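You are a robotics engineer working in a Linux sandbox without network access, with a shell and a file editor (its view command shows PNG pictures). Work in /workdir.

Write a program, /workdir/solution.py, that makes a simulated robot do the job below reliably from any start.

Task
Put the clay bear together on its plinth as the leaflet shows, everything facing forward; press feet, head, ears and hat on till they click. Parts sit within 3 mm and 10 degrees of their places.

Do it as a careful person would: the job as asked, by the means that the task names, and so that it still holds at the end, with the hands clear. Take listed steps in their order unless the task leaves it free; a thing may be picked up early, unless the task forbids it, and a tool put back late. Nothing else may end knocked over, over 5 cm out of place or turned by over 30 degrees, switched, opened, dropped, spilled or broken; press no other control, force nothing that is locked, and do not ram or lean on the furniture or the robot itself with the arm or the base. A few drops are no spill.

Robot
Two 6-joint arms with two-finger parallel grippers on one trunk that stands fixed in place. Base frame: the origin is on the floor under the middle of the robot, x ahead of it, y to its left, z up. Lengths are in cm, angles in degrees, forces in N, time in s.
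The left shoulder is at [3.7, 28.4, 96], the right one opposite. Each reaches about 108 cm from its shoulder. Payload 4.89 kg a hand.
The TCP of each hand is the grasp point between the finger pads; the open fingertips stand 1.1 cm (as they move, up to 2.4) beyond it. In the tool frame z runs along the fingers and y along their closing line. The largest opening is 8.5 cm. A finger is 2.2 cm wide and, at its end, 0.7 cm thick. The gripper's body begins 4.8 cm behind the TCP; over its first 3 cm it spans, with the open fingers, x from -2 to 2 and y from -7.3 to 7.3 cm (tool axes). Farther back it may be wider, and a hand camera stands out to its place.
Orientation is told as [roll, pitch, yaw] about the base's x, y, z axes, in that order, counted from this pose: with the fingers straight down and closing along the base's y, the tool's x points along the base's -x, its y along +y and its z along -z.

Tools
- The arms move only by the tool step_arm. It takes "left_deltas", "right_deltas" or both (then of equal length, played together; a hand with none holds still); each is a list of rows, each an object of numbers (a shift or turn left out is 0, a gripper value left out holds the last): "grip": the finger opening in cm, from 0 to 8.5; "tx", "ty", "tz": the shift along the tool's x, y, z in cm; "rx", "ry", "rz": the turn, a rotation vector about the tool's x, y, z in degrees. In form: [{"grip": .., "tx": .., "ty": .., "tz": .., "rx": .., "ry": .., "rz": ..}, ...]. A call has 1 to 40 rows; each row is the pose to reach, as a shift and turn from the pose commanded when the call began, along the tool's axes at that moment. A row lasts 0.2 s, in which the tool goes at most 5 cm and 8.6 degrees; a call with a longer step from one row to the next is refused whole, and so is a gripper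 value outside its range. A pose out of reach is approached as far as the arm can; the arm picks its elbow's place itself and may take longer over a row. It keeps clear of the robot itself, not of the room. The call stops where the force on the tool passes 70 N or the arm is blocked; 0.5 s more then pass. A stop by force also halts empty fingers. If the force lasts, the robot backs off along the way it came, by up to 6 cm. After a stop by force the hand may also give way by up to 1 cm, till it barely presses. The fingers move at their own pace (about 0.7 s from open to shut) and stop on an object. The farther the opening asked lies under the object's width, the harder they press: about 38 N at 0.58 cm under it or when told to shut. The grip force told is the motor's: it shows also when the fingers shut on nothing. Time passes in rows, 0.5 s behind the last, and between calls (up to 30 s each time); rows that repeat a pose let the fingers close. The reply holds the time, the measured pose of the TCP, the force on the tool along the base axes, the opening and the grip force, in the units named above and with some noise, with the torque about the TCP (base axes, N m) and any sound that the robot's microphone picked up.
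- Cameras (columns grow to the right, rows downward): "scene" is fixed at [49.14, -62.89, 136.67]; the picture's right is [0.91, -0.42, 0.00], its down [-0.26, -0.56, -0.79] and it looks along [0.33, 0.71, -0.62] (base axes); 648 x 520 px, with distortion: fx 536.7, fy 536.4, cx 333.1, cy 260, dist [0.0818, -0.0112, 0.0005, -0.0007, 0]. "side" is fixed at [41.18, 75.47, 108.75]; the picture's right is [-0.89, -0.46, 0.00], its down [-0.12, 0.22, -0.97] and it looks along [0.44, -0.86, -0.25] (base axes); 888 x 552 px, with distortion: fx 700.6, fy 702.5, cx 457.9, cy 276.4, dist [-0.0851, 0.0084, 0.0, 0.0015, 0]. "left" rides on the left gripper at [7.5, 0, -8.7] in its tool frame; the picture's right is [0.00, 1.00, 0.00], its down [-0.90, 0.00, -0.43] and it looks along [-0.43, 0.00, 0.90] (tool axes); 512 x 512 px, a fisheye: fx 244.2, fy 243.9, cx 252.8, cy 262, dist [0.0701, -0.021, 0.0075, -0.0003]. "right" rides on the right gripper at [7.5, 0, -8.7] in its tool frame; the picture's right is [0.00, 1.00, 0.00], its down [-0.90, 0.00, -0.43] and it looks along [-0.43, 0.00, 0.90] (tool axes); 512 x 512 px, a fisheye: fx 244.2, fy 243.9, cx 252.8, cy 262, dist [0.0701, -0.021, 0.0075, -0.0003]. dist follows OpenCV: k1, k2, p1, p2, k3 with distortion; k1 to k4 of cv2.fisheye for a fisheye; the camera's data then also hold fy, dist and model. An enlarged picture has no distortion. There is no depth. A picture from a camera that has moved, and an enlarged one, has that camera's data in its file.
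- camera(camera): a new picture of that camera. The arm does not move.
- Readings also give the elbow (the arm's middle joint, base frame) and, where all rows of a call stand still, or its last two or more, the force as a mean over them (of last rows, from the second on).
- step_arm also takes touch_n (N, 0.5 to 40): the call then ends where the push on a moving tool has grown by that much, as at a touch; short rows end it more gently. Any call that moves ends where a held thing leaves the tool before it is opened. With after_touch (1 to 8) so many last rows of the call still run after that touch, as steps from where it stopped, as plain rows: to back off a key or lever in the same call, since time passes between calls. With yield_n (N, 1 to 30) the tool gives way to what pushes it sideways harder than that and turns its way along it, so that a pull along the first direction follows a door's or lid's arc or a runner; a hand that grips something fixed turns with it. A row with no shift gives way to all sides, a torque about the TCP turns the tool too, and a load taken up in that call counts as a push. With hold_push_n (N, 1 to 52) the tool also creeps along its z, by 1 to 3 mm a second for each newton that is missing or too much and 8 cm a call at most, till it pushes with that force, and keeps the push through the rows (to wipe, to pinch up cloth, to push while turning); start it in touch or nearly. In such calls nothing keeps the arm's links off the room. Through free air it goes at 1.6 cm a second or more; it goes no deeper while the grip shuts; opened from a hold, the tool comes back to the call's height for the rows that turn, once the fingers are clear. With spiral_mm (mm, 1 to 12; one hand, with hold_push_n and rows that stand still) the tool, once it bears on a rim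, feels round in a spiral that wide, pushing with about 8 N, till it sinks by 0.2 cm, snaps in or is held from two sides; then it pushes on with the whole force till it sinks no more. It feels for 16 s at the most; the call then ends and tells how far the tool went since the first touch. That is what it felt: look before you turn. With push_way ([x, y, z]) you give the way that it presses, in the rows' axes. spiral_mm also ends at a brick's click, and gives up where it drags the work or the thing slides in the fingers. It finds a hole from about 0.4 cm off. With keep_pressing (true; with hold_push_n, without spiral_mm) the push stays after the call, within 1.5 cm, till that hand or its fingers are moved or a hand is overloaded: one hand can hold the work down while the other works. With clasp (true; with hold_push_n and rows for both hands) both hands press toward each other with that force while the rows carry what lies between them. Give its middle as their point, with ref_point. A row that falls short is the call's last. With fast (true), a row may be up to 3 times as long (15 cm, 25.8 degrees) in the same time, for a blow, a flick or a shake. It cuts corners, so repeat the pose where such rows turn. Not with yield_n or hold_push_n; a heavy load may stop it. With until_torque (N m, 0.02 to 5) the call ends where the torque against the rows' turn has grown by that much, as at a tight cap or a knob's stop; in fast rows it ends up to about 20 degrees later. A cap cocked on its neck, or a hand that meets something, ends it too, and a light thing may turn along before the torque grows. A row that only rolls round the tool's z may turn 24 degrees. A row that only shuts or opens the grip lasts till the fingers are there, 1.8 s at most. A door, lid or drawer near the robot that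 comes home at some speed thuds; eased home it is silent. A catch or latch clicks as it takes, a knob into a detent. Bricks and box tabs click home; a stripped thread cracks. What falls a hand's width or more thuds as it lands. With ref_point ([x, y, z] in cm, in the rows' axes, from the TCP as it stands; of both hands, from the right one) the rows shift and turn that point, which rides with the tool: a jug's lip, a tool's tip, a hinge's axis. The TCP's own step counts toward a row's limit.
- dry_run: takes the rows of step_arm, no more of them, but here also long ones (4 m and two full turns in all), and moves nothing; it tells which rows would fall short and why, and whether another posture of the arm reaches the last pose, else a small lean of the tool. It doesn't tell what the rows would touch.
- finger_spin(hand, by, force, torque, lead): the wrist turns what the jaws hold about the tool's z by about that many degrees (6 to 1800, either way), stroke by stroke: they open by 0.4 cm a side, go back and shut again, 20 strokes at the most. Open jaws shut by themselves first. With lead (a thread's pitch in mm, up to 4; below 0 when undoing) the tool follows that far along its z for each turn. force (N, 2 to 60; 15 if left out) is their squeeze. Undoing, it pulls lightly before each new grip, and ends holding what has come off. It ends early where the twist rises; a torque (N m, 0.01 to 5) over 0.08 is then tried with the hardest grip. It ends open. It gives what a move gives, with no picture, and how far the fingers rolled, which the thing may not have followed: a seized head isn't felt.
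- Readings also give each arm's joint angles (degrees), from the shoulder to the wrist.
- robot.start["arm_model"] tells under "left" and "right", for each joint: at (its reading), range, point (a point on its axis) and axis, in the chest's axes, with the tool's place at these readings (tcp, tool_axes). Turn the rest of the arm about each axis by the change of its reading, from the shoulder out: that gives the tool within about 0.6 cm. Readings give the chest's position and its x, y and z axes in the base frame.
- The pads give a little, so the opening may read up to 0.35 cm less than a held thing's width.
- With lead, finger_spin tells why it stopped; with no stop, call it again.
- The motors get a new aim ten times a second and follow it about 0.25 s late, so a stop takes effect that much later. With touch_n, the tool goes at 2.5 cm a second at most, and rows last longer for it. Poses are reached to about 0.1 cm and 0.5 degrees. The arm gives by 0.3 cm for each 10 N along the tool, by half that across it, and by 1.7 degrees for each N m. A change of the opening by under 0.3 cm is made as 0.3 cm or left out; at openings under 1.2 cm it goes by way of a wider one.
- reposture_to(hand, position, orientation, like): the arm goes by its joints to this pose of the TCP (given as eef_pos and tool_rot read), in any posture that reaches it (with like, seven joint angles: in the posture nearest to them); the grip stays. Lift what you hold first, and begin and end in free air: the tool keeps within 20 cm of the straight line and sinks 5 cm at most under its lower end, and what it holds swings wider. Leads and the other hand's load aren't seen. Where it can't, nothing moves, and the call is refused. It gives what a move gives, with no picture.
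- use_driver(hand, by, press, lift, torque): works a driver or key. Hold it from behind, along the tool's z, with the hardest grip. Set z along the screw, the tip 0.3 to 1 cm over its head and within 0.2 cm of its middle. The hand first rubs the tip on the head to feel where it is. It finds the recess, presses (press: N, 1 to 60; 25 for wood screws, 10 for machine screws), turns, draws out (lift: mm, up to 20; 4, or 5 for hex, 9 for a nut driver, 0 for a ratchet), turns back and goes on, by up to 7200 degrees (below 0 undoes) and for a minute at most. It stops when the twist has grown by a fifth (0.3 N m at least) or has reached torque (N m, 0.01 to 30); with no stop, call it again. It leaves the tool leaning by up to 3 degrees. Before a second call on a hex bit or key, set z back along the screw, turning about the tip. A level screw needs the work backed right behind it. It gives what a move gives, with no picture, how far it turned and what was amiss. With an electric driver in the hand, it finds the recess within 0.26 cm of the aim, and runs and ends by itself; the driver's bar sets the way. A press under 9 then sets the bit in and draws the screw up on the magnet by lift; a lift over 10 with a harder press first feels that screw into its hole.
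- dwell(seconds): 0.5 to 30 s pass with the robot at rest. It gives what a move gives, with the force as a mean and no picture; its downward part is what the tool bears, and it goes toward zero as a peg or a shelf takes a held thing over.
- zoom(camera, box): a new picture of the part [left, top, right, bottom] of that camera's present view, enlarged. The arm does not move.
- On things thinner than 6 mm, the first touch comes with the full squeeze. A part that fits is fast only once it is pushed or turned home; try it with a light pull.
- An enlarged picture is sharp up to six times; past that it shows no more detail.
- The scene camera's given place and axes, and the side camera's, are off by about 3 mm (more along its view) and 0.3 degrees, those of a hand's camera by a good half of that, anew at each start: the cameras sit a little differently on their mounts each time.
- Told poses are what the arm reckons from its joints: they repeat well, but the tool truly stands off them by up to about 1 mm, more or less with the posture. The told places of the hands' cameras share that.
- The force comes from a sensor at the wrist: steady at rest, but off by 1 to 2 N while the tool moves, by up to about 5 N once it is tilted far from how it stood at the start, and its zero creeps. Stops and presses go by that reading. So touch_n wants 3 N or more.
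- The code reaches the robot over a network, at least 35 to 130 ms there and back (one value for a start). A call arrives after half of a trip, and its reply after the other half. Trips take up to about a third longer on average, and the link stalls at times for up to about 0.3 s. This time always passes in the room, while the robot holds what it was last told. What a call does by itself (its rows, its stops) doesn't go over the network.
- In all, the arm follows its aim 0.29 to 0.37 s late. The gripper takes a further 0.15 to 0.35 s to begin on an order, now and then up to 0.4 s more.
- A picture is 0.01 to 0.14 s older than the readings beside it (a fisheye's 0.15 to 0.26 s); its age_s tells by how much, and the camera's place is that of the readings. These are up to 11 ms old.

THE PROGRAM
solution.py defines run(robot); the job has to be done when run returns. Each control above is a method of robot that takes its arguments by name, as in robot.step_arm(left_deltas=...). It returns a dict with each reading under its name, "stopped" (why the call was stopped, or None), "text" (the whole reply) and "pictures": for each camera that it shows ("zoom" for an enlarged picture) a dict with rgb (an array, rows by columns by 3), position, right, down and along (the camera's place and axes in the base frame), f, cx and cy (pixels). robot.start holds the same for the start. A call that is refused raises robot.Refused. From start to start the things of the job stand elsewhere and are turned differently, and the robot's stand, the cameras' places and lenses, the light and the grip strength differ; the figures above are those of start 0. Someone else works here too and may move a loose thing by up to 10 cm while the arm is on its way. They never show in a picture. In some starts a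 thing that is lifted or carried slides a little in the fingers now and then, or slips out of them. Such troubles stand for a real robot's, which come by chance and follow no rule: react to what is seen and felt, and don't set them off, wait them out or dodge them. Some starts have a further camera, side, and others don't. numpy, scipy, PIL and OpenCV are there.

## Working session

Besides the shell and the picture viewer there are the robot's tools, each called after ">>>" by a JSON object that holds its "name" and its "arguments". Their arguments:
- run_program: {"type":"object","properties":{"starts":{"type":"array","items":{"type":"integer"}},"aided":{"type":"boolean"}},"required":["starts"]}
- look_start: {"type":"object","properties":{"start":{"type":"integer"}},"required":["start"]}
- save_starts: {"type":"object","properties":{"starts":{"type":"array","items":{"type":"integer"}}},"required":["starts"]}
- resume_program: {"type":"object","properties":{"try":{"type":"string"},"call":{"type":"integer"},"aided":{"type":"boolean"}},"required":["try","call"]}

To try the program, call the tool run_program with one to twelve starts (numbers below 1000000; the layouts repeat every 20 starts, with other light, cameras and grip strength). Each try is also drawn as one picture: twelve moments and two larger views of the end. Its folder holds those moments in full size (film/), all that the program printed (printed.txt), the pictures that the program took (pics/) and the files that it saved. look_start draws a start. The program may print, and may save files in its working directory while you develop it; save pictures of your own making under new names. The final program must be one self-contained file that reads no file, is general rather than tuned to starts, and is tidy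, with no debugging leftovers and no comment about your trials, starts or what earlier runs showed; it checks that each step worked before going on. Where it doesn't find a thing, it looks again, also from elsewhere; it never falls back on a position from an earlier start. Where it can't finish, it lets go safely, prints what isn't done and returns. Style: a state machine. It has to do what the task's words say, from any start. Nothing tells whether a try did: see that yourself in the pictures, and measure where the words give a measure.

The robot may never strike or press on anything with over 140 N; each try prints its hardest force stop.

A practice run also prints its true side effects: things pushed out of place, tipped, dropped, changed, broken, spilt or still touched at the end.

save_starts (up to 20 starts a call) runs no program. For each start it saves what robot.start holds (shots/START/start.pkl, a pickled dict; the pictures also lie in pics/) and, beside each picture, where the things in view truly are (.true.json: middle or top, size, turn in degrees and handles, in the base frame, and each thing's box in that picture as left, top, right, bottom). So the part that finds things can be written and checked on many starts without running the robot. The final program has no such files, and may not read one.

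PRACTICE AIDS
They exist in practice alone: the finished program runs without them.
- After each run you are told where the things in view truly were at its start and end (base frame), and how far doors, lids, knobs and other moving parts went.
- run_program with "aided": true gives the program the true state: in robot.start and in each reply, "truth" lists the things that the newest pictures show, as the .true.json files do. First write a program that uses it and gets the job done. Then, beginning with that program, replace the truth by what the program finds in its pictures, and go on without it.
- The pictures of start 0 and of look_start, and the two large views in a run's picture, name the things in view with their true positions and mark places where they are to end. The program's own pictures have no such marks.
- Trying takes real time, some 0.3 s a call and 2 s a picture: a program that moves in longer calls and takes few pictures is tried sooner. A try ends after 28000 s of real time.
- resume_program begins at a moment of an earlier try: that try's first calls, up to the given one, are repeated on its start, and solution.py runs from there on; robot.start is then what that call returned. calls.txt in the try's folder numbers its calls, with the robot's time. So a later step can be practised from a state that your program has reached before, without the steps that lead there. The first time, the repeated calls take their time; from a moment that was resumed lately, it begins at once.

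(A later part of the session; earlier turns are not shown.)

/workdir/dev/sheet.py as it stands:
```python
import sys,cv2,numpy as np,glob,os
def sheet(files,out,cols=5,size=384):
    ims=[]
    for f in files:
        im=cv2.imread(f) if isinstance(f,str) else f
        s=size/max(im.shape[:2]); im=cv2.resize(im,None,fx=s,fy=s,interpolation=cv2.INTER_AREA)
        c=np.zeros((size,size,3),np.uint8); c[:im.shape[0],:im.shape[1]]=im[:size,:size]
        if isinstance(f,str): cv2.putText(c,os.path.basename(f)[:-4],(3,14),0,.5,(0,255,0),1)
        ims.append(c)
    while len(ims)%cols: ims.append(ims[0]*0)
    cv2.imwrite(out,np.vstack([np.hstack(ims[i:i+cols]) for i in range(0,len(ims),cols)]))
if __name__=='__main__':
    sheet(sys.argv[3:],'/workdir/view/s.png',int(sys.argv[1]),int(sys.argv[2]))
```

```bash
cd /workdir; cat src/c_robot_model.py src/f_hand.py src/e_finding.py
```

```text
# ------------------------------------------------------- the robot's own build

FINGERS_DOWN = np.diag([-1.0, 1.0, -1.0])
LENS = pose(turn(Y, -25.49) @ np.array([[0, -1, 0], [1, 0, 0], [0, 0, 1.0]]), (7.5, 0, -8.73))
WIDEST, PAD_HALF, PAD_LENGTH = 8.5, 1.1, 3.75


def fingertip(width):
    """How far the fingertips stand beyond the TCP at this opening."""
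    return float(np.sqrt(5.7 ** 2 - (width / 2 - 0.57) ** 2) - 3.26)


def hand_boxes(width):
    """The hand as boxes in the tool frame: low and high corners.  The first four are the fingers."""
    h, tip = width / 2, fingertip(width)
    root = tip - PAD_LENGTH
    paired = [(PAD_HALF, h, h + 0.7, root, tip),
              (0.75, h + 0.7, h + 1.35, root, tip - 0.6),
              (1.5, h, h + 3.3, tip - 5.6, root),
              (1.95, min(h, 0.4 + 0.6 * h), min(h + 4.6, 7.5), -4.8, max(tip - 4.6, -4.7))]
    boxes = [((-x, min(s * y0, s * y1), z0), (x, max(s * y0, s * y1), z1))
             for x, y0, y1, z0, z1 in paired for s in (-1, 1)]
    boxes += [((-2, -7.4, -9.4), (2, 7.4, -4.8)), ((-3.8, -3.8, -30), (3.8, 3.8, -10)),
              ((-5.5, -1.5, -12.2), (-2, 1.5, -8.3)), ((3.7, -1.5, -12.9), (9.9, 1.5, -8.3))]
    return np.array(boxes).transpose(1, 0, 2)


def tool_pose(reading, side):
    roll, pitch, yaw = reading[side + "_tool_rot"]
    return pose(turn(Z, yaw) @ turn(Y, pitch) @ turn(X, roll) @ FINGERS_DOWN, reading[side + "_eef_pos"])


class Kinematics:
    """One arm with its elbow up and its wrist unflipped.  The right arm is the left one mirrored."""

    def __init__(self, start, side):
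        model = start["arm_model"][side]
        used = [0, 1, 3, 4, 5, 6]
        self.mirror = np.array([1, 1 if side == "left" else -1, 1.0])
        p = (np.array(model["point"])[used] + start["chest position"]) * self.mirror
        tcp = (np.array(model["tcp"]) + start["chest position"]) * self.mirror
        across, axis5, axis6 = (np.array(model["axis"][i]) * self.mirror for i in (1, 5, 6))
        wrist = p[5] + axis6 * ((p[4] - p[5]) @ axis6)
        flat = np.eye(3) - np.outer(across, across)
        self.base = p[0]
        self.upper, self.fore = length(flat @ (p[2] - p[0])), length(flat @ (p[3] - p[2]))
        self.aside = abs((wrist - p[0]) @ across)
        self.link, self.tool = abs((wrist - p[4]) @ axis5), length(tcp - wrist)
        self.limits = np.array(model["range"], float)[used] + [
            (5, -5), (5, -5), (12, -8), (5, -5), (0, 0), (4, -4)]
        self.limits[4] = (14, 164)

    def frames(self, q):
        """The elbow, the forearm's end, the two wrist centres and the tool's axes, for the left arm."""
        R1 = turn(Z, -q[0])
        elbow = self.base + self.upper * (R1 @ turn(Y, q[1]))[:, 2]
        end = elbow + self.fore * (R1 @ turn(Y, q[1] + q[2]))[:, 2]
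        R4 = R1 @ turn(Y, q[1] + q[2] - q[3])
        first = end - self.aside * R1[:, 1]
        R = R4 @ turn(X, q[4] - 90) @ turn(Z, q[5]) @ FINGERS_DOWN
        return elbow, end, first, first + self.link * R4[:, 0], R

    def forward(self, q):
        *_, wrist, R = self.frames(q)
        return pose(self.mirror[:, None] * R * self.mirror, (wrist + self.tool * R[:, 2]) * self.mirror)

    def bones(self, q):
        """The forearm and the wrist housings as balls: centres and radii."""
        elbow, end, first, wrist, _ = self.frames(q)
        rods = [(elbow, end, 7, 5.5), (end, first, 4, 5.0), (first - 0.2 * (wrist - first), wrist, 4, 4.6)]
        centres = np.vstack([np.linspace(a, b, n) for a, b, n, _ in rods]) * self.mirror
        return centres, np.concatenate([np.full(n, r) for _, _, n, r in rods])

    def solve(self, T, strict=True):
        """The joint angles for a pose of the tool, or None when it is out of reach."""
        R = self.mirror[:, None] * T[:3, :3] * self.mirror
        wrist = T[:3, 3] * self.mirror - self.tool * R[:, 2] - self.base
        far = np.hypot(wrist[0], wrist[1])
        if far < self.aside + 5:
            return None
        q1 = -bearing(wrist) - np.degrees(np.arcsin(self.aside / far))
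        R1 = turn(Z, -q1)
        way = R1.T @ R[:, 2]
        q5 = 90 + np.degrees(np.arcsin(np.clip(way[1], -1, 1)))
        pitch = np.degrees(np.arctan2(-way[0], -way[2]))
        R4 = R1 @ turn(Y, pitch)
        q6 = bearing(((R4 @ turn(X, q5 - 90)).T @ R @ FINGERS_DOWN)[:, 0])
        out, _, up = R1.T @ (wrist - self.link * R4[:, 0])
        bend = (out ** 2 + up ** 2 - self.upper ** 2 - self.fore ** 2) / (2 * self.upper * self.fore)
        if strict and abs(bend) > 1:
            return None
        q3 = np.arccos(np.clip(bend, -1, 1))
        q2 = np.degrees(np.arctan2(out, up) - np.arctan2(self.fore * np.sin(q3), self.upper + self.fore * np.cos(q3)))
        q = np.array([q1, q2, np.degrees(q3), q2 + np.degrees(q3) - pitch, q5, q6])
        if strict and ((q < self.limits[:, 0]) | (q > self.limits[:, 1])).any():
            return None
        return q


# --------------------------------------------------------------------- a hand

class Trouble(Exception):
    """A step did not go as planned; the state machine looks again and goes on from what it finds."""


class Hand:
    """Moves one arm, takes its camera's pictures and keeps track of what it holds."""

    def __init__(self, robot, side, readings):
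        self.robot, self.side, self.readings = robot, side, readings
        self.arm = Kinematics(robot.start, side)
        self.lens = robot.start["pictures"][side]
        self.outward = self.arm.mirror[1]
        self.rest = pose(turn(Z, -28 * self.outward) @ turn(Y, -25) @ FINGERS_DOWN,
                         np.add(robot.start["chest position"], (44, 42 * self.outward, 12)))
        self.mount, self.album = None, []  # the album keeps the close views till the mount is learnt from them
        self.held, self.sounds = None, []

    @property
    def pose(self):
        return tool_pose(self.readings, self.side)

    @property
    def width(self):
        return self.readings[self.side + "_width"]

    @property
    def pinches(self):
        """Whether the fingers press on something between them."""
        return self.readings[self.side + "_finger_force"] > 5 and self.width > 0.4

    @property
    def clicked(self):
        """Whether a part was heard to click, and not to come off again."""
        return next((sound != "pop" for sound in self.sounds[::-1] if sound in ("snap", "click", "pop")), False)

    def hold(self, part):
        """Note that the fingers hold this part, as it stands in the room."""
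        self.held = part.at(inverse(self.pose) @ part.pose)

    def load(self, tool=None):
        """The held part where it is in the room, or would be with this pose of the tool."""
        return self.held.at((self.pose if tool is None else tool) @ self.held.pose)

    def placing(self, T):
        """The pose of the tool that brings the held part to this pose."""
        return T @ inverse(self.held.pose)

    def balls(self, tool):
        """The arm and the hand as balls, for the other arm to keep clear of."""
        centres, radii = self.arm.bones(self.arm.solve(tool, strict=False))
        return np.vstack([centres, apply(tool, [(0, 0, -2), (2, 0, -10), (0, 0, -18)])]), np.r_[radii, 8, 9, 6] + 4

    def send(self, rows, **options):
        reply = self.robot.step_arm(**{self.side + "_deltas": rows}, **options)
        self.readings.update(reply)
        self.sounds += str(reply.get("heard") or "").replace(",", " ").split()
        return reply["stopped"]

    def follow(self, poses, grip=None, **options):
        """Go through these poses, one a row.  Gives why the hand stopped short, or None."""
        while poses:
            origin, rows = self.pose, []
            for T in itertools.takewhile(lambda T: twist(origin, T) < 150, poses[:40]):
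                step = inverse(origin) @ T
                values = np.r_[step[:3, 3], np.degrees(rotation_vector(step))]
                rows.append(dict(zip(("tx", "ty", "tz", "rx", "ry", "rz"), values.tolist())))
            if grip is not None:
                rows = [dict(row, grip=float(np.clip(grip, 0, WIDEST))) for row in rows]
            stopped, poses = self.send(rows, **options), poses[len(rows):]
            if stopped:
                return stopped
        return None

    def line(self, goal, cm=1.0, **options):
        """Go straight to a pose at so many cm a row, and settle there."""
        return self.follow(straight(self.pose, goal, cm) + [goal] * 2, **options)

    def grip(self, width):
        self.send([{"grip": float(np.clip(width, 0, WIDEST))}])

    def view(self, reply, name):
        self.readings.update(reply)
        view = View(reply["pictures"][name], self.mount, self.pose, self.width)
        view.held = [self.load()] if self.held else []
        return view

    def wide(self):
        return self.view(self.robot.camera(camera=self.side), self.side)

    def aimed(self, tool=None):
        """What the camera would have in view from this pose of the tool; no picture is taken."""
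        tool = self.pose if tool is None else tool
        view = View(self.lens, self.mount, tool, self.width).posed(tool @ LENS)
        view.held = [self.load(tool)] if self.held else []
        return view

    def close_up(self, points, border=1.0):
        """An enlarged picture that holds these points with a border (cm) round them."""
        lens = self.aimed()
        pixels = lens.project(points)
        room = border * lens.focal[0] / np.linalg.norm(np.atleast_2d(points) - lens.eye, axis=1).min()
        low, high = pixels.min(0) - room, pixels.max(0) + room
        half = np.clip((high - low).max() / 2, 42, 170)
        middle = np.clip((low + high) / 2, half + 8, lens.size - half - 8)
        box = [int(v) for v in (*(middle - half), *(middle + half))]
        view = self.view(self.robot.zoom(camera=self.side, box=box), "zoom")
        if self.mount is None:
            self.album.append(view)
        return view


# ------------------------------------------------------------- finding things

SPOKES = oval(1, 1, 2, 16)
YAWS = np.arange(0, 360, 5)
SPINS = np.array([turn(Z, yaw) for yaw in YAWS])


def plinth_places(views, levels):
    """Where a dark disc of the plinth's size may lie on lighter wood, the likeliest place first."""
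    xs, ys = np.arange(25, 121), np.arange(-70, 71)
    flat = np.stack(np.meshgrid(xs, ys, indexing="ij"), -1).reshape(-1, 2)
    scores = np.zeros((len(levels), len(xs), len(ys)))
    for score, level in zip(scores, levels):
        points = np.c_[flat, np.full(len(flat), level + PLINTH_TOP / 2)]
        for view in views:
            pixels = view.project(points)
            seen = view.sees(points).reshape(score.shape)
            shade, wood, red = (view.sample(name, pixels).reshape(score.shape) for name in ("shade", "is wood", "is red"))
            inside, outside = np.array([shade, seen * np.maximum(wood, red)]), np.array([shade, seen * wood])
            for spoke, gap in itertools.product(SPOKES, (0.8, 1.8)):
                inner = np.roll(inside, -np.rint(spoke * (PLINTH_RADIUS - gap)).astype(int), (1, 2))
                outer = np.roll(outside, -np.rint(spoke * (PLINTH_RADIUS + gap)).astype(int), (1, 2))
                score += inner[1] * outer[1] * np.clip(inner[0] - outer[0] - 0.15, -0.3, 0.3) / (9.6 * len(views))
    places = []
    while len(places) < 3 and scores.max() > 0.2:
        k, i, j = np.unravel_index(scores.argmax(), scores.shape)
        places.append(np.array([xs[i], ys[j], levels[k]], float))
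        scores[:, np.hypot(xs[:, None] - xs[i], ys - ys[j]) < 8] = 0
    return places


def plinth_yaws(plinth, views):
    """The turns of the plinth that put its pegs, or the feet on them, where the pictures show them."""
    pegs = np.array([(s * FOOT_PEG[0], FOOT_PEG[1], PLINTH_TOP + 0.5) for s in (-1, 1)])
    yaws = np.arange(0, 360, 2)
    score = np.zeros(len(yaws))
    for view in views:
        middle = fit(plinth, [view], RESTING, reaches=(1, 0.6, 0.3, 0.2))[0].pose[:3, 3]
        points = middle + np.vstack([pegs @ turn(Z, yaw).T for yaw in yaws])
        pixels = view.project(points)
        shade = view.sample("shade", pixels)
        stands_out = np.maximum(np.clip(np.median(shade) - shade, 0, 0.5) * 2, view.sample("is red", pixels))
        score += (stands_out * view.sees(points)).reshape(-1, 2).prod(1)
    score = gaussian_filter1d(score, 1.5, mode="wrap")
    best = []
    while len(best) < 6 and score.max() > 0.02:
        best.append(yaws[score.argmax()])
        score[abs((yaws - best[-1] + 180) % 360 - 180) < 12] = 0
    return best


def find_leaflets(views, level):
    """The standing leaflets: pale boards whose lower edge and corners have wood beside them."""
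    slope = unit(LEAFLET_SLOPE)
    pairs = [(x * X + 0.8 * slope, x * X - 1.2 * Y) for x in np.linspace(-0.95, 0.95, 12) * LEAFLET_HALF]
    pairs += [(s * (LEAFLET_HALF - 1) * X + up * slope, s * (LEAFLET_HALF + 1.5) * X + up * slope)
              for s in (-1, 1) for up in (1, 2, 3, 4.5, 6)]
    probes = np.array(pairs).transpose(1, 0, 2).reshape(-1, 3)
    places = np.array(list(itertools.product(np.arange(50, 125, 1.0), np.arange(-110, 70, 1.5), [level])))
    yaws = np.arange(-126, -53, 4)
    scores = np.zeros((len(yaws), len(places)))
    for view in views:
        likely = np.flatnonzero(view.sample("is wood", view.project(places - 2 * X))
                                * sum(view.sample("is pale", view.project(places + up * (X / 2 + Z))) for up in (1, 2)))
        for score, yaw in zip(scores, yaws):
            pixels = view.project((places[likely, None] + probes @ turn(Z, yaw).T).reshape(-1, 3))
            pale, wood = ((view.sample(name, pixels) * view.frames(pixels)).reshape(len(likely), 2, -1)
                          for name in ("is pale", "is wood"))
            score[likely] += np.mean((pale * (1 - wood))[:, 0] * (wood * (1 - pale))[:, 1], 1)
    found = []
    while len(found) < 2 and scores.max() > 0.6:
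        k, i = np.unravel_index(scores.argmax(), scores.shape)
        leaflet = Thing("leaflet", pose(turn(Z, yaws[k]), places[i]))
        found.append(fit(leaflet, views, leeway((0.1, 0.1, 3), (1, 1.5, 0.1)), reaches=(1.5, 1, 0.6))[0])
        scores[:, np.linalg.norm(places - places[i], axis=1) < 40] = 0
    return found


def unexplained(view, colour, known):
    """The mask of a colour, without what the known things account for."""
    mask = (view.layer("is " + colour) > 0.5).astype(np.uint8)
    cover = np.zeros_like(mask)
    for thing in known:
        for solid in thing.shape.solids:
            points = thing.shape.skin if thing.kind == "leaflet" else solid.points
            if thing.kind == "leaflet" or solid.ink == colour:
                points = apply(thing.pose, solid.centre + (points - solid.centre) * (1 + 0.3 / solid.radius))
                hull = cv2.convexHull(np.clip(view.project(points), -2e4, 2e4).round().astype(np.int32))
                cv2.fillConvexPoly(cover, hull, 1)
    return mask * (1 - cv2.dilate(cover, np.ones((3, 3), np.uint8)))


def spots(view, level, known):
    """The coloured patches on the table that no known thing accounts for: colour and place, the boldest first."""
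    found = []
    for colour in sorted(set(COLOURS.values())):
        count, labels, stats, middles = cv2.connectedComponentsWithStats(unexplained(view, colour, known))
        for label in range(1, count):
            at = view.ground(middles[label], level + 1)
            if 0.35 < stats[label, cv2.CC_STAT_AREA] / view.scale(at) ** 2 < 150 and view.sees(at[None])[0]:
                found.append((view.layer(colour)[labels == label].sum(), colour, at))
    return [spot[1:] for spot in sorted(found, key=lambda spot: -spot[0])]


def lies_there(thing, views, others):
    """Whether the views show a part's colour wherever they should."""
    solid = thing.shape.solids[0]
    points = apply(thing.pose, solid.centre + 0.5 * (solid.points - solid.centre))
    shares = []
    for view in views:
        pixels = view.project(points[view.sees(points, others)])
        if len(pixels) > len(points) / 3:
            shares.append(1 - view.sample("is wood", pixels).mean())
    return min(shares, default=1) > 0.6


def guesses(view, colour, at, level, known):
    """Parts that would look like the patch of colour at this place, each with its misfit (cm)."""
    size = int(0.25 * view.scale(at)) | 1
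    mask = cv2.morphologyEx(unexplained(view, colour, known), cv2.MORPH_OPEN, np.ones((3, 3), np.uint8))
    labels = cv2.connectedComponents(cv2.dilate(mask, np.ones((size, size), np.uint8)))[1] * mask
    pixels = np.argwhere(labels)[:, ::-1]
    if len(pixels) == 0:
        return []
    x, y = pixels[np.linalg.norm(pixels - view.project(at), axis=1).argmin()]
    support = (pixels[labels[labels > 0] == labels[y, x]] @ SPOKES.T).max(0)
    middle = support @ SPOKES / 8
    found = []
    for kind in (kind for kind in COLOURS if COLOURS[kind] == colour):
        points = np.vstack([s.points[::3] if len(s.points) > 200 else s.points
                            for s in SHAPES[kind].solids if s.ink == colour])
        for down in RESTS[kind]:
            lying = resting(kind, down, 0, 0, 0, level)
            place = view.ground(middle, lying.centre[2])
            spun = apply(lying.pose, points) @ SPINS.transpose(0, 2, 1) + place * (1, 1, 0)
            miss = support - (view.project(spun.reshape(-1, 3)).reshape(len(YAWS), -1, 2) @ SPOKES.T).max(1)
            shifts = miss @ SPOKES / 8
            misfit = np.sqrt(np.mean((miss - shifts @ SPOKES.T) ** 2, 1)) / view.scale(at)
            for i in np.flatnonzero((misfit <= np.roll(misfit, 1)) & (misfit <= np.roll(misfit, -1))):
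                x, y, _ = view.ground(middle + shifts[i], lying.centre[2])
                found.append((misfit[i], resting(kind, down, YAWS[i], x, y, level)))
    return sorted(found, key=lambda pair: pair[0])


def paint_evidence(thing, view, others):
    """How much of a part's paint shows where it should, less what is missing: a share of all of it."""
    painted = [mark for mark in thing.shape.marks if mark.painted]
    if not painted:
        return 0.0
    points = apply(thing.pose, np.vstack([mark.inside for mark in painted]))
    normals = np.vstack([mark.inside_normals for mark in painted]) @ thing.pose[:3, :3].T
    areas = np.concatenate([mark.areas for mark in painted])
    rays = view.eye - points
    facing = np.clip(np.sum(rays * normals, 1) / np.linalg.norm(rays, axis=1) * 3 - 0.5, 0, 1)
    there = np.clip((view.sample("pallor", view.project(points)) - 0.55) * 8, -1, 1)
    return float(np.sum(areas * facing * there * view.sees(points, others)) / areas.sum())


def differs(a, b):
    """Whether two readings of one patch differ by more than which side is the front."""
    if a.kind != b.kind or length(a.centre - b.centre) > 1:
        return True
    if a.kind == "hat":
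        return angle(a.pose[:3, 2], b.pose[:3, 2]) > 25
    return twist(a.pose, b.pose) > 25 and (a.kind == "collar" or twist(a.pose @ HALF_TURN, b.pose) > 25)


def rate(thing, views, others):
    """Fit a guess to each view.  Gives its score, the part as fitted, and how clearly the paint tells its front."""
    plain = Thing(thing.kind, thing.pose, thing.shape.unpainted())
    fits = [fit(plain, [view], leeway((1.5, 1.5, 30), (2, 2, view.play)), others, (0.45, 0.25, 0.15, 0.08))
            for view in views]
    flips = [np.eye(4), HALF_TURN] if thing.kind in FRONTED else [np.eye(4)]
    paints = [sum(paint_evidence(thing.at(fitted.pose @ flip), view, others) for (fitted, _), view in zip(fits, views))
              for flip in flips]
    fitted = thing.at(max(fits, key=lambda pair: pair[1])[0].pose @ flips[np.argmax(paints)])
    usual = angle(fitted.pose[2, :3], -RESTS[thing.kind][0]) < 8
    agreement = np.mean(sorted(agreement for _, agreement in fits)[-2:])
    return (agreement + 0.25 * np.clip(max(paints), -1, 1) + 0.08 * usual, fitted,
            np.ptp(paints) if thing.kind in FRONTED else 1)


def identify(views, colour, at, level, known):
    """The part that best explains the patch of colour at a place, or None."""
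    options = []
    for view in views:
        found = guesses(view, colour, at, level, known)
        for misfit, thing in found[:20]:
            if misfit < min(found[0][0] + 0.06, 0.35) and all(differs(thing, other) for other in options):
                options.append(thing)
    near = [thing for thing in known if thing.kind != "leaflet" and length(thing.centre - at) < 15]
    rated = [rate(thing, views, near) for thing in options]
    score, best, front = max(rated, key=lambda rating: rating[0], default=(0, None, 0))
    if score < 0.35:
        return None
    rival = max([other_score for other_score, other, _ in rated if differs(other, best)], default=0)
    best.sure = score > 0.45 and score - rival > 0.1 and front > 0.3
    return best


# How a part may have moved in the fingers, the least first: cm down, degrees swung, degrees turned.
SLIPS = sorted(((drop / 0.5 + abs(swing) / 15 + abs(spin) / 10, drop, swing, spin) for drop, swing, spin in
                itertools.product((0, 0.4, 0.8, 1.3, 1.8, 2.3), (0, -15, 15, -30, 30), (0, -12, 12))
                if (drop < 1 or not swing) and (drop < 0.5 and not swing or not spin)))


def find_held(expected, view, others):
    """The part in the fingers, which may have slid down, swung or turned there.  None if it is not made out."""
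    closing = view.tool[:3, 1]
    down = unit(closing * closing[2] - Z)
    axes = np.array([np.cross(closing, down), closing, down]).T
    snug, loose = leeway((1, 1, 4), (0.05, 0.1, 0.05), axes), leeway((1, 8, 6), (0.1, 0.1, 0.3), axes)
    seen, score = fit(expected, [view], snug, others, FINE)
    score += 0.1
    for size, drop, swing, spin in SLIPS:
        if score > 0.6:
            break
        R = turn(closing, swing) @ turn(down, spin)
        guess = expected.at(shifted(turned(expected.pose, R, expected.centre), drop * down))
        other, agreement = fit(guess, [view], loose, others, THOROUGH[1:])
        if agreement - 0.025 * size > score:
            seen, score = other, agreement - 0.025 * size
    return seen if fit(seen, [view], snug, others, FINE[:1])[1] > 0.35 else None
```

```bash
cd /workdir; cat src/d_vision.py; cat dev/log.py; cat dev/pr.sh dev/sum.sh; ls runs/012_start25 runs/012_start25/film
```

```text
# -------------------------------------------------------------------- vision

class View:
    """A picture from a hand camera, with where the camera and the hand were."""

    def __init__(self, picture, mount, tool, width):
        """The mount is the camera's error on the hand, or None as long as that is not known."""
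        self.rgb, self.tool, self.width = picture["rgb"], tool, width
        self.size = np.array(self.rgb.shape[1::-1])
        self.focal = np.array([picture["f"], picture.get("fy", picture["f"])])
        self.middle = np.array([picture["cx"], picture["cy"]])
        self.bend = picture["dist"] if picture.get("model") == "fisheye" else None
        self.told = pose(np.array([picture[k] for k in ("right", "down", "along")]).T, (tool @ LENS)[:3, 3])
        self.camera, self.play = self.told, 0.4
        self.held, self.cache = [], {}
        if mount is not None:
            self.correct(mount)

    def correct(self, mount):
        self.camera, self.play = self.told @ mount, 0.05

    def posed(self, camera):
        view = copy.copy(self)
        view.camera = camera
        return view

    @property
    def eye(self):
        return self.camera[:3, 3]

    def fisheye(self, theta):
        return theta * (1 + sum(k * theta ** (2 * i + 2) for i, k in enumerate(self.bend)))

    def project(self, points):
        c = (np.atleast_2d(points) - self.eye) @ self.camera[:3, :3]
        if self.bend is None:
            return c[:, :2] / np.maximum(c[:, 2:], 0.5) * self.focal + self.middle
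        r = np.hypot(c[:, 0], c[:, 1]) + 1e-9
        return c[:, :2] * (self.fisheye(np.arctan2(r, c[:, 2])) / r)[:, None] * self.focal + self.middle

    def ground(self, pixel, z):
        """Where the ray of a pixel meets the level z."""
        flat = (np.asarray(pixel) - self.middle) / self.focal
        if self.bend is not None:
            thetas = np.linspace(0, 1.5, 300)
            flat = unit(flat) * np.tan(np.interp(length(flat), self.fisheye(thetas), thetas))
        ray = self.camera[:3, :3] @ np.r_[flat, 1]
        return self.eye + ray * (z - self.eye[2]) / min(ray[2], -1e-3)

    def scale(self, point):
        """Pixels a cm at this point, in the direction that is shown coarsest."""
        return self.focal[0] / (length(point - self.eye) if self.bend is not None else
                                max((point - self.eye) @ self.camera[:3, 2], 1))

    def frames(self, pixels, border=4):
        inside = ((pixels > border) & (pixels < self.size - 1 - border)).all(1)
        if self.bend is not None:
            inside &= np.linalg.norm((pixels - self.middle) / self.focal, axis=1) < 1.15
        return inside

    def shows_well(self, point):
        """Whether an enlarged picture of this point is worth taking."""
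        return self.sees(point[None])[0] and angle(point - self.eye, self.camera[:3, 2]) < 52 \
            and length(point - self.eye) < 72

    def behind_hand(self, points, grow=0.04):
        """Which points the camera's own hand hides."""
        to_tool = inverse(self.tool)
        p, eye = apply(to_tool, points), apply(to_tool, self.eye)
        low, high = hand_boxes(self.width)[:, :-2]
        rays = (eye - p + 1e-9)[:, None]
        a, b = (low - grow - p[:, None]) / rays, (high + grow - p[:, None]) / rays
        return (np.minimum(a, b).max(2).clip(0) < np.maximum(a, b).min(2).clip(max=1)).any(1)

    def sees(self, points, others=(), grow=0.04):
        seen = self.frames(self.project(points)) & ~self.behind_hand(points, grow)
        for thing in (*others, *self.held):
            back = inverse(thing.pose)
            local, eye = apply(back, points), apply(back, self.eye)
            for solid in thing.shape.solids:
                seen &= ~solid.hides(local, eye, -0.03)
        return seen

    def layer(self, name):
        """A colour channel or a colour mask, with the table's wood balanced to grey."""
        if "colour" not in self.cache:
            smooth = cv2.GaussianBlur(self.rgb.astype(np.float32), (0, 0), 0.8)
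            self.cache["colour"] = smooth / np.float32(255 * wood_tint(smooth[::2, ::2]))
        if name not in self.cache:
            r, g, b = np.moveaxis(self.cache["colour"], 2, 0)
            self.cache[name] = np.ascontiguousarray({
                "red": lambda: r - 1.3 * g, "blue": lambda: (b - r) / 2, "yellow": lambda: g - b, "light": lambda: (r + g) / 2,
                "shade": lambda: -np.log(g + 0.02), "pallor": lambda: g / (r + 0.02),
                "is red": lambda: (g < 0.66 * r) & (r > 0.12),
                "is blue": lambda: (b > 2.15 * r) & (g > 1.3 * r) & (b > 0.3),
                "is yellow": lambda: (g - b > 0.135 * r) & (g > 0.78 * r) & (g > 0.25),
                "is pale": lambda: (b > 1.17 * r) & (b < 2 * r) & (g > 0.8 * r) & (r > 0.33),
                "is wood": lambda: (abs(g - r) < 0.2 * r) & (b > 0.65 * r) & (b < 1.22 * r) & (r > 0.1),
            }[name](), np.float32)
        return self.cache[name]

    def sample(self, name, pixels):
        pixels = np.asarray(pixels, np.float32)
        flat = pixels.reshape(-1, 2)
        rows = np.resize(flat, (-(-len(flat) // 512), 512, 2))
        values = cv2.remap(self.layer(name), rows, None, cv2.INTER_LINEAR, borderMode=cv2.BORDER_REPLICATE)
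        return values.reshape(-1, *values.shape[2:])[:len(flat)].reshape(pixels.shape[:-1] + values.shape[2:])


def wood_tint(rgb):
    """The colour of the table in a picture that is mostly table."""
    pixels = rgb.reshape(-1, 3).astype(float) + 1
    g, b = pixels[:, 1] / pixels[:, 0], pixels[:, 2] / pixels[:, 0]
    wood = (b > 0.4) & (b < 0.7) & (g > 0.68) & (g < 0.93) & (g - b > 0.17) & (pixels[:, 0] > 80)
    return np.array([1, np.median(g[wood]), np.median(b[wood])]) if wood.sum() > 2000 else np.array([1, 0.81, 0.57])


def outline(view, thing, others=(), spacing=5.0):
    """The visible edges of a thing: points, their outward normals in the picture, inks and loop sizes."""
    eye = apply(inverse(thing.pose), view.eye)
    points, normals, inks, sizes = [], [], [], []
    for piece in thing.shape.solids + thing.shape.marks:
        if isinstance(piece, Solid):
            pixels = view.project(apply(thing.pose, piece.points))
            order = cv2.convexHull(pixels.astype(np.float32), returnPoints=False)[:, 0]
            loop, pixels, facing = piece.points[order], pixels[order], np.ones(len(order), bool)
        else:
            loop, pixels = piece.rim, view.project(apply(thing.pose, piece.rim))
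            rays = eye - loop
            facing = np.sum(rays * piece.rim_normals, 1) > 0.25 * np.linalg.norm(rays, axis=1)
            if not facing.any():
                continue
        sides = np.roll(pixels, -1, 0) - pixels
        lengths = np.linalg.norm(sides, axis=1) + 1e-9
        ends = np.r_[0, np.cumsum(lengths)]
        marks = np.arange(spacing / 2, ends[-1], max(spacing, ends[-1] / 220))
        k = np.searchsorted(ends, marks) - 1
        share = ((marks - ends[k]) / lengths[k])[:, None]
        found = loop[k] * (1 - share) + np.roll(loop, -1, 0)[k] * share
        area = cv2.contourArea(pixels.astype(np.float32), True)
        keep = facing[k]
        for solid in thing.shape.solids:
            if solid is not piece and (isinstance(piece, Solid) or solid is not thing.shape.solids[0]):
                keep = keep & ~solid.hides(found, eye, -0.02)
        points.append(apply(thing.pose, found[keep]))
        normals.append((np.c_[sides[k, 1], -sides[k, 0]] / lengths[k, None] * np.sign(area))[keep])
        inks += [piece.ink] * int(keep.sum())
        sizes += [abs(area) / ends[-1] * 2] * int(keep.sum())
    points, inks = np.vstack(points), np.array(inks)
    for other in (*others, *view.held):
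        back = inverse(other.pose)
        local, beyond = apply(back, points), apply(back, 2 * points - view.eye)
        for solid in other.shape.solids:
            if solid.ink == "red":
                inks[(inks == "red") & solid.hides(local, beyond, -0.03)] = "any"
    seen = view.sees(points, others)
    return points[seen], np.vstack(normals)[seen], inks[seen], np.array(sizes)[seen]


def edges(view, thing, others, reach):
    """Seek the picture's edges within reach (cm) of a thing's outline.

    Gives the outline's points where one was found, how far off it is (cm), the way
    in space in which that is measured, and how many points were looked at.
    """
    points, normals, inks, sizes = outline(view, thing, others)
    if len(points) == 0:
        return np.zeros((0, 3)), np.zeros(0), np.zeros((0, 3)), 0
    local = (points - view.eye) @ view.camera[:3, :3]
    scale = view.focal[0] / local[:, 2]
    span = float(np.clip(reach * np.median(scale), 2.5, 70))
    step = max(0.5, span / 30)
    ticks = np.arange(-span - 4 * step, span + 4.1 * step, step)
    lines = view.project(points)[:, None] + ticks[None, :, None] * normals[:, None]
    fall = np.zeros(lines.shape[:2])
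    blur = max(1.0, 0.004 * np.median(scale), step) / step
    for ink in set(inks):
        mine = inks == ink
        name = "colour" if ink == "any" else ink.lstrip("-")
        slope = gaussian_filter1d(view.sample(name, lines[mine]), blur, axis=1, order=1) * blur
        if ink == "any":
            fall[mine] = np.sqrt(np.mean(slope ** 2, 2))
        else:
            fall[mine] = slope if ink[0] == "-" else -slope
    score = fall / (1 + (ticks / span) ** 2) * (abs(ticks) <= np.maximum(2.5, 0.8 * sizes)[:, None])
    best = score[:, 2:-2].argmax(1) + 2
    before, peak, after = (fall[np.arange(len(best)), best + d] for d in (-1, 0, 1))
    found = (peak > 0.014) & (peak >= before) & (peak >= after)
    offset = ticks[best] + step * np.clip(0.5 * (before - after) / (before - 2 * peak + after - 1e-9), -1, 1)
    ways = np.c_[normals, -np.sum(normals * local[:, :2], 1) / local[:, 2]] @ view.camera[:3, :3].T
    return points[found], (offset / scale)[found], ways[found], len(points)


def robust_step(rows, offsets, weights, prior, state, width):
    """The step that best meets the rows, with outliers played down and a pull back to the prior."""
    step = np.zeros(rows.shape[1])
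    for shrink in (2.5, 1.7, 1.2, 1, 1):
        w = weights / (1 + ((offsets - rows @ step) / (width * shrink)) ** 2) ** 2
        step = np.linalg.solve(rows.T @ (rows * w[:, None]) + prior, rows.T @ (w * offsets) - prior @ state)
    return step


def leeway(degrees, cm, axes=np.eye(3)):
    """How far a pose may be off, about and along these axes, as an information matrix."""
    both = np.kron(np.eye(2), axes)
    spread = np.r_[np.radians(degrees) * np.ones(3), cm * np.ones(3)]
    return both @ np.diag(spread ** -2.0) @ both.T


RESTING = leeway((0.05, 0.05, 30), (2, 2, 0.01))
UNTURNED = leeway((0.05, 0.05, 0.2), (0.2, 0.2, 0.01))
LYING = leeway((1.5, 1.5, 30), (2, 2, 0.1))
ASKEW = leeway((10, 10, 30), (2, 2, 0.2))
ROUGH, FINE = (0.6, 0.35, 0.2), (0.2, 0.12, 0.08, 0.08)
THOROUGH = ROUGH + FINE[1:]


def edge_weights(view, thing, reach, found, looked):
    """An outline counts as a few independent points, however finely it is sampled."""
    spread = max(0.02, reach / 8, 0.5 / view.scale(thing.centre))
    return np.full(found, min(1, 20 / max(looked, 1)) / spread ** 2)


def fit(thing, views, prior, others=(), reaches=THOROUGH, riders=()):
    """Fit a thing's outline to the views, along with those of the riders that are fixed to it.

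    The last view's camera is trusted; the others may stand off by their play.  Each picture may show
    outlines a hair too wide.  Gives the thing as fitted and the share of the outlines that agrees.
    """
    start, agreement = thing, 0.0
    tolerance = max(reaches[-1] / 2, 1.7 / min(view.scale(thing.centre) for view in views))
    plays = [view.play for view in views[:-1]] + [1e-3]
    prior = block_diag(prior, *(np.diag(np.array([play, play, play, 0.02]) ** -2) for play in plays))
    errors = np.zeros((len(views), 4))
    for reach in reaches:
        group = [thing] + [rider.at(thing.pose @ inverse(start.pose) @ rider.pose) for rider in riders]
        rows, offsets, weights, looked = [], [], [], 0
        for (i, view), member in itertools.product(enumerate(views), group):
            view = view.posed(shifted(view.camera, errors[i, :3]))
            points, offset, ways, count = edges(view, member, [*others, *without(group, member)], reach)
            rows.append(np.zeros((len(points), len(prior))))
            rows[-1][:, :6] = np.c_[np.cross(points - thing.centre, ways), ways]
            rows[-1][:, 6 + 4 * i:10 + 4 * i] = np.c_[-ways, np.ones(len(points))]
            offsets.append(offset - errors[i, 3])
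            weights.append(edge_weights(view, member, reach, len(points), count))
            looked += count
        rows, offsets = np.vstack(rows), np.concatenate(offsets)
        if len(offsets) < 12:
            return start, 0.0
        state = np.r_[rotation_vector(thing.pose @ inverse(start.pose)), thing.centre - start.centre, errors.ravel()]
        step = robust_step(rows, offsets, np.concatenate(weights), prior, state, max(0.7 * tolerance, reach / 3.5))
        thing = thing.at(shifted(turned(thing.pose, rotation(step[:3]), thing.centre), step[3:6]))
        errors += step[6:].reshape(-1, 4)
        agreement = np.sum(abs(offsets - rows @ step) < tolerance) / looked
    return thing, float(agreement)


def calibrate(things, albums):
    """Fit the things on the table, its level and each camera's error on its mount to all its views at once.

    Gives the things as fitted and, for each album, the mount.
    """
    views = [(k, view) for k, album in enumerate(albums) for view in album]
    blocks = [leeway(0.22, (0.15, 0.15, 0.22))] * len(albums) + [leeway(10, 1)[2:5, 2:5]] * len(things) \
        + [np.eye(3) / 0.03 ** 2] * len(views) + [np.eye(1)]
    prior = block_diag(*blocks)
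    columns = np.split(np.arange(len(prior)), np.cumsum([len(b) for b in blocks])[:-1])
    of_mount, of_thing, of_view = columns[:len(albums)], columns[len(albums):], columns[-1 - len(views):]
    state = np.zeros(len(prior))

    def unpacked():
        return ([t.at(shifted(turned(t.pose, rotation(state[c[0]] * Z), t.centre), state[[c[1], c[2], -1]]))
                 for t, c in zip(things, of_thing)], [pose(rotation(state[c[:3]]), state[c[3:]]) for c in of_mount])

    for reach in (0.9, 0.7, 0.5, 0.3, 0.2, 0.12, 0.08, 0.08):
        fitted, mounts = unpacked()
        rows, offsets, weights = [], [], []
        for ((k, view), own), (thing, its) in itertools.product(zip(views, of_view), zip(fitted, of_thing)):
            view = view.posed(shifted(view.told @ mounts[k], state[own]))
            if view.frames(view.project(thing.centre))[0]:
                near = [other for other in without(fitted, thing) if length(other.centre - thing.centre) < 15]
                points, offset, ways, count = edges(view, thing, near, reach)
                row, axes = np.zeros((len(points), len(prior))), view.camera[:3, :3]
                row[:, of_mount[k]] = -np.c_[np.cross(points - view.eye, ways) @ axes, ways @ axes]
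                row[:, np.r_[its, -1]] = np.c_[np.cross(points - thing.centre, ways)[:, 2], ways]
                row[:, own] = -ways
                rows.append(row)
                offsets.append(offset)
                weights.append(edge_weights(view, thing, reach, len(points), count))
        state += robust_step(np.vstack(rows), np.concatenate(offsets), np.concatenate(weights), prior, state,
                             max(0.03, reach / 3))
    return unpacked()




# ===== development logging only
import pickle, time, traceback, sys
import builtins
_OUT = open('log.txt', 'w') if __name__ != '__main__' else None
def print(*a, **k):
    builtins.print(*a, file=_OUT, flush=True)
    if not str(a[0]).startswith((' ', '[')) and not str(a[0]).endswith(' is on'): builtins.print(*a)
_LOG = dict(views=[], fits=[], n=0, t0=time.time())
def _show(T): return f"{np.round(T[:3,3],2).tolist()} r{np.round(np.degrees(rotation_vector(T)),1).tolist()}"
def _vid(view):
    for i, (rgb, _) in enumerate(_LOG['views']):
        if rgb is view.rgb: return i
    return -1
_view = Hand.view
def _hview(self, reply, name):
    v = _view(self, reply, name); d = {k: x for k, x in v.__dict__.items() if k not in ('cache', 'rgb', 'held')}
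    d['held'] = [(t.kind, t.pose) for t in v.held]; d['side'] = self.side; d['truth'] = _LOG.get('truth'); d['state'] = _LOG.get('state'); d['png'] = cv2.imencode('.jpg', v.rgb[:, :, ::-1], [1, 97, cv2.IMWRITE_JPEG_SAMPLING_FACTOR, cv2.IMWRITE_JPEG_SAMPLING_FACTOR_444])[1]
    _LOG['views'].append((v.rgb, d)); return v
Hand.view = _hview
_fit = fit
def _err(f):
    T = [t for t in _LOG.get('truth') or [] if t['name'].split()[-1] == f.kind]
    if not T: return ''
    t = min(T, key=lambda t: length(f.centre - t['centre'])); return f"ERR {np.round(f.centre - t['centre'], 2).tolist()} y{t['yaw']:.0f}t{t['tilt']}"
def fit(thing, views, prior, others=(), reaches=THOROUGH, riders=()):
    f, a = _fit(thing, views, prior, others, reaches, riders); who = sys._getframe(1).f_code.co_name
    if who not in ('rate', '<listcomp>'):
        who2 = sys._getframe(2).f_code.co_name; ids = [_vid(v) for v in views]; P = lambda L: [(t.kind, t.pose) for t in L]
        _LOG['fits'].append(dict(who=who, kind=thing.kind, start=thing.pose, end=f.pose, a=a, views=ids, cams=[v.camera for v in views], held=[P(v.held) for v in views], prior=prior, others=P(others), riders=P(riders), reaches=reaches))
        d = f.centre - thing.centre; r = np.degrees(rotation_vector(f.pose @ inverse(thing.pose)))
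        if who == 'find_held': A = views[0].tool[:3, :3]; d, r = d @ A, r @ A
        line = f"    #{len(_LOG['fits'])-1} {who2 if who == '<genexpr>' else who} {thing.kind} v{ids} a={a:.2f} d={np.round(d,2).tolist()} r={np.round(r,1).tolist()} yaw {bearing(f.pose[:3,0]):.1f} {_err(f)}"
        if who == 'find_held': _LOG.setdefault('hold', []).append((a, line))
        elif who != 'plinth_yaws': print(line)
    return f, a
_identify = identify
def identify(views, colour, at, level, known):
    t = _identify(views, colour, at, level, known)
    print(f"    identify {colour} {np.round(at,1).tolist()} v{[_vid(v) for v in views]} ->", t and (t.kind, bool(t.sure), np.round(t.centre, 1).tolist(), np.round(-t.pose[2, :3], 1).tolist(), round(bearing(t.pose[:3, 0])))); return t
_send = Hand.send
def _hsend(self, rows, **o):
    out = _send(self, rows, **o); r = self.readings; _LOG['n'] += 1
    want = None
    print(f"    {self.side[0]} {len(rows)} rows {o or ''} t={r['t']} p={r[self.side+'_eef_pos']} F={r[self.side+'_wrist_force']} w={self.width} sq={r[self.side+'_finger_force']}", (out or '')[:75], _LOG.pop('extra', '')); return out
Hand.send = _hsend
class _Spy:
    def __init__(s, r): s._r = r
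    def __getattr__(s, k): return getattr(s._r, k)
    def zoom(s, **k):
        r = s._r.zoom(**k); t = r.get('truth'); _LOG['truth'] = t.get('things') if isinstance(t, dict) else t; return r
    def step_arm(s, **k):
        r = s._r.step_arm(**k)
        e = {a: str(b)[:110] for a, b in r.items() if a not in ('text', 'pictures', 'truth', 'stopped', 't', 'stops so far') and not a.startswith(('left_', 'right_', 'chest', 'stopped in', 'left joints', 'right joints')) and 'joints allow' not in a}
        if e: _LOG['extra'] = e
        return r
_held = find_held
def find_held(expected, view, others):
    _LOG['hold'] = []; s = _held(expected, view, others); H = _LOG['hold']; A = view.tool[:3, :3]
    print(H[0][1], f'rough {H[-1][0]:.2f}'); H.pop()
    if len(H) > 1: print(f"      searched {len(H)}: " + (f"net {np.round((s.centre - expected.centre) @ A, 2).tolist()} {np.round(np.degrees(rotation_vector(s.pose @ inverse(expected.pose))) @ A).tolist()} yaw {bearing(s.pose[:3,0]):.0f} {_err(s)}" if s else 'NONE') + f" best {max(H[1:])[0]:.2f}")
    _LOG.setdefault('holds', []).append(dict(view=_vid(view), state=_LOG['state'], kind=expected.kind, start=expected.pose, end=s and s.pose, others=[(t.kind, t.pose) for t in others], cam=view.camera, n=len(H)))
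    return s
_depth = Job.depth
def _jdepth(self):
    d = _depth(self); m = self.room.misfit(self.plan.slot, self.plan.hand.load())
    if sys._getframe(1).f_code.co_name in ('peck', 'press'): print(f"      depth {d:.2f} to_go {m[0]:.2f} beside {m[1]:.2f} turned {m[2]:.1f}")
    return d
Job.depth = _jdepth
_judge = Job.judge
def _jjudge(self, slot, part):
    print('      judge', slot.name, part and np.round(self.room.misfit(slot, part), 2).tolist()); return _judge(self, slot, part)
Job.judge = _jjudge
def _wrap(name):
    f = getattr(Job, name)
    def g(self):
        _LOG['state'] = name; print(f"[{name}] real {time.time()-_LOG['t0']:.0f}s"); out = f(self); p = self.plan
        if name == 'choose' and out is State.APPROACH:
            G = p.part.pose @ p.grasp
            print(f"  PLAN {p.slot.name if p.slot else 'restage '+p.part.kind} {p.hand.side} from {np.round(p.part.centre,1).tolist()} cost {p.cost:.1f} w {p.width} lean {angle(G[:3,2],-Z):.0f}/{angle((p.goal@p.grasp)[:3,2],-Z):.0f} tip {np.round(apply(p.grasp,fingertip(p.width)*Z),2).tolist()}")
        if name == 'calibrate': print('  level', round(self.room.level, 3), [_show(h.mount) for h in self.hands])
        return out
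    setattr(Job, name, g)
for _s in State:
    if _s is not State.DONE: _wrap(_s.name.lower())
def run(robot):
    job = Job(_Spy(robot))
    try: job.run()
    except Exception: print(traceback.format_exc())
    pickle.dump(([d for _, d in _LOG['views']], _LOG['fits']), open('log.pkl', 'wb')); pickle.dump(_LOG.get('holds'), open('holds.pkl', 'wb'))
    print('END troubles', job.troubles, 'mounted', len(job.room.mounted), 'real', round(time.time() - _LOG['t0']))
#!/bin/bash
# pr.sh RUN FROM TO [all]
sed -n "$2,$3p" /workdir/runs/$1*/log.txt | sed -e 's/stopped in row \([0-9]*\) (\(left\|right\) hand): the force on the tool changed by as m.\{0,12\}/TOUCH\1/' -e 's/^ *//' -e 's/, /,/g' -e "s/{'touch_n': \([0-9]*\)}/T\1/" -e 's/ rows / /' -e 's/ t=[0-9.]*//' -e 's/-\?0\.0\([],]\)/0\1/g' -e 's/\([[,=-]\)0\./\1./g' -e 's/ real [0-9]*s//' | { [ -n "$4" ] && cat || grep -v "^[lr] [0-9]*  p=.*[0-9] *$\|^\["; } | cut -c1-170
#!/bin/bash
for r in "$@"; do echo "== $(basename $(ls -d /workdir/runs/$r*))"; grep -n "^[a-z_]*: \|END\|mm short\|restage\|Traceback\|Error\|Not done\|searched" /workdir/runs/$r*/log.txt | sed -e 's/ cost.*//' -e 's/searched.*net/searched net/' | cut -c1-110 | head -${N:-25}; done
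runs/012_start25:
calls.txt
film
film.png
holds.pkl
log.pkl
log.txt
pics
printed.txt
solution.py

runs/012_start25/film:
00_0s.png
01_21s.png
02_53s.png
03_72s.png
04_96s.png
05_130s.png
06_155s.png
07_200s.png
08_239s.png
09_284s.png
10_357s.png
11_405s.png
```

```bash
cd /workdir; cat dev/load.py dev/truth.py; (for n in $(seq 0 19); do echo $n; done | xargs -P 8 -I{} sh -c 'python3 dev/p1.py {} > /tmp/p1_{}.txt 2>&1'); grep -l "NO PLAN\|FAIL\|CANT\|Error" /tmp/p1_*.txt; cat /tmp/p1_5.txt | cut -c1-170; nproc
```

```text
import glob,sys
sys.path.insert(0,'/workdir/dev')
for f in sorted(glob.glob('/workdir/src/[a-z]_*.py')): exec(compile(open(f).read(),f,'exec'),globals())
import pickle,time
from sheet import sheet
np.set_printoptions(precision=3,suppress=True,linewidth=160)
def draw(view,things,others=(),k=2):
    im=cv2.resize(view.rgb[:,:,::-1],None,fx=k,fy=k)
    for t in things:
        p=outline(view,t,[o for o in list(things)+list(others) if o is not t])[0]
        for u in view.project(p): cv2.circle(im,tuple(int(round(c*k+(k-1)/2)) for c in u),k,(0,255,0),-1)
    return im
import json,glob
def truth(s):
    th={}
    for f in glob.glob(f'/workdir/shots/{s}/pics/*.true.json'):
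        for t in json.load(open(f))['things']:
            th[(t['name'],tuple(t['centre']))]=t
    return [th[k] for k in sorted(th)]
if __name__=='__main__':
    import pickle
    for s in range(20):
        d=pickle.load(open(f'/workdir/shots/{s}/start.pkl','rb'))
        print('---',s,d['left_eef_pos'],d['left_tool_rot'],d['right_eef_pos'],d['right_tool_rot'],d['chest position'],list(d['pictures']), [tuple(p['rgb'].shape[:2]) for p in d['pictures'].values()])
        print('  '+'; '.join(f"{t['name'].split()[-1]} {t['centre'][0]},{t['centre'][1]} {t['yaw']:.0f}"+(f"/{t['tilt']}" if t['tilt'] else '') for t in truth(s) if t['name'].split()[-1] in('arm','body','ear','foot','head','collar','hat','plinth','leaflet')))
/tmp/p1_5.txt
start 5 [81.8  6. ] [([99.8, -2.2], -86)]
  left foot    left  c=0.4 w=2.6 lean 0/0 tip [0.   0.   0.15] cam_z 0.0 q [103.  90. 102.] [61. 90. 19.] rows [29, 26, 14]  2.2s 0.8s
  right foot   left  c=0.3 w=2.6 lean 0/0 tip [0.   0.   0.15] cam_z 0.0 q [ 77.  90. 128.] [66. 90. 15.] rows [29, 25, 14]  1.1s 0.9s
  body         left  c=0.0 w=4.8 lean 0/0 tip [0.  0.  2.3] cam_z 0.0 q [ 77.  90. 145.] [ 51.  90. -74.] rows [21, 39, 4]  1.1s 1.0s
  left arm     left  c=0.1 w=2.25 lean 0/0 tip [0.3 0.  1. ] cam_z 0.0 q [  85.   90. -140.] [ 45.  90. 109.] rows [20, 40, 9]  3.1s 1.0s
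  right arm    left  c=0.1 w=2.25 lean 0/0 tip [-0.3  0.   1. ] cam_z 0.0 q [72. 90. 72.] [ 56.  90. -76.] rows [21, 32, 9]  0.9s 0.8s
  NO PLAN collar
2
```

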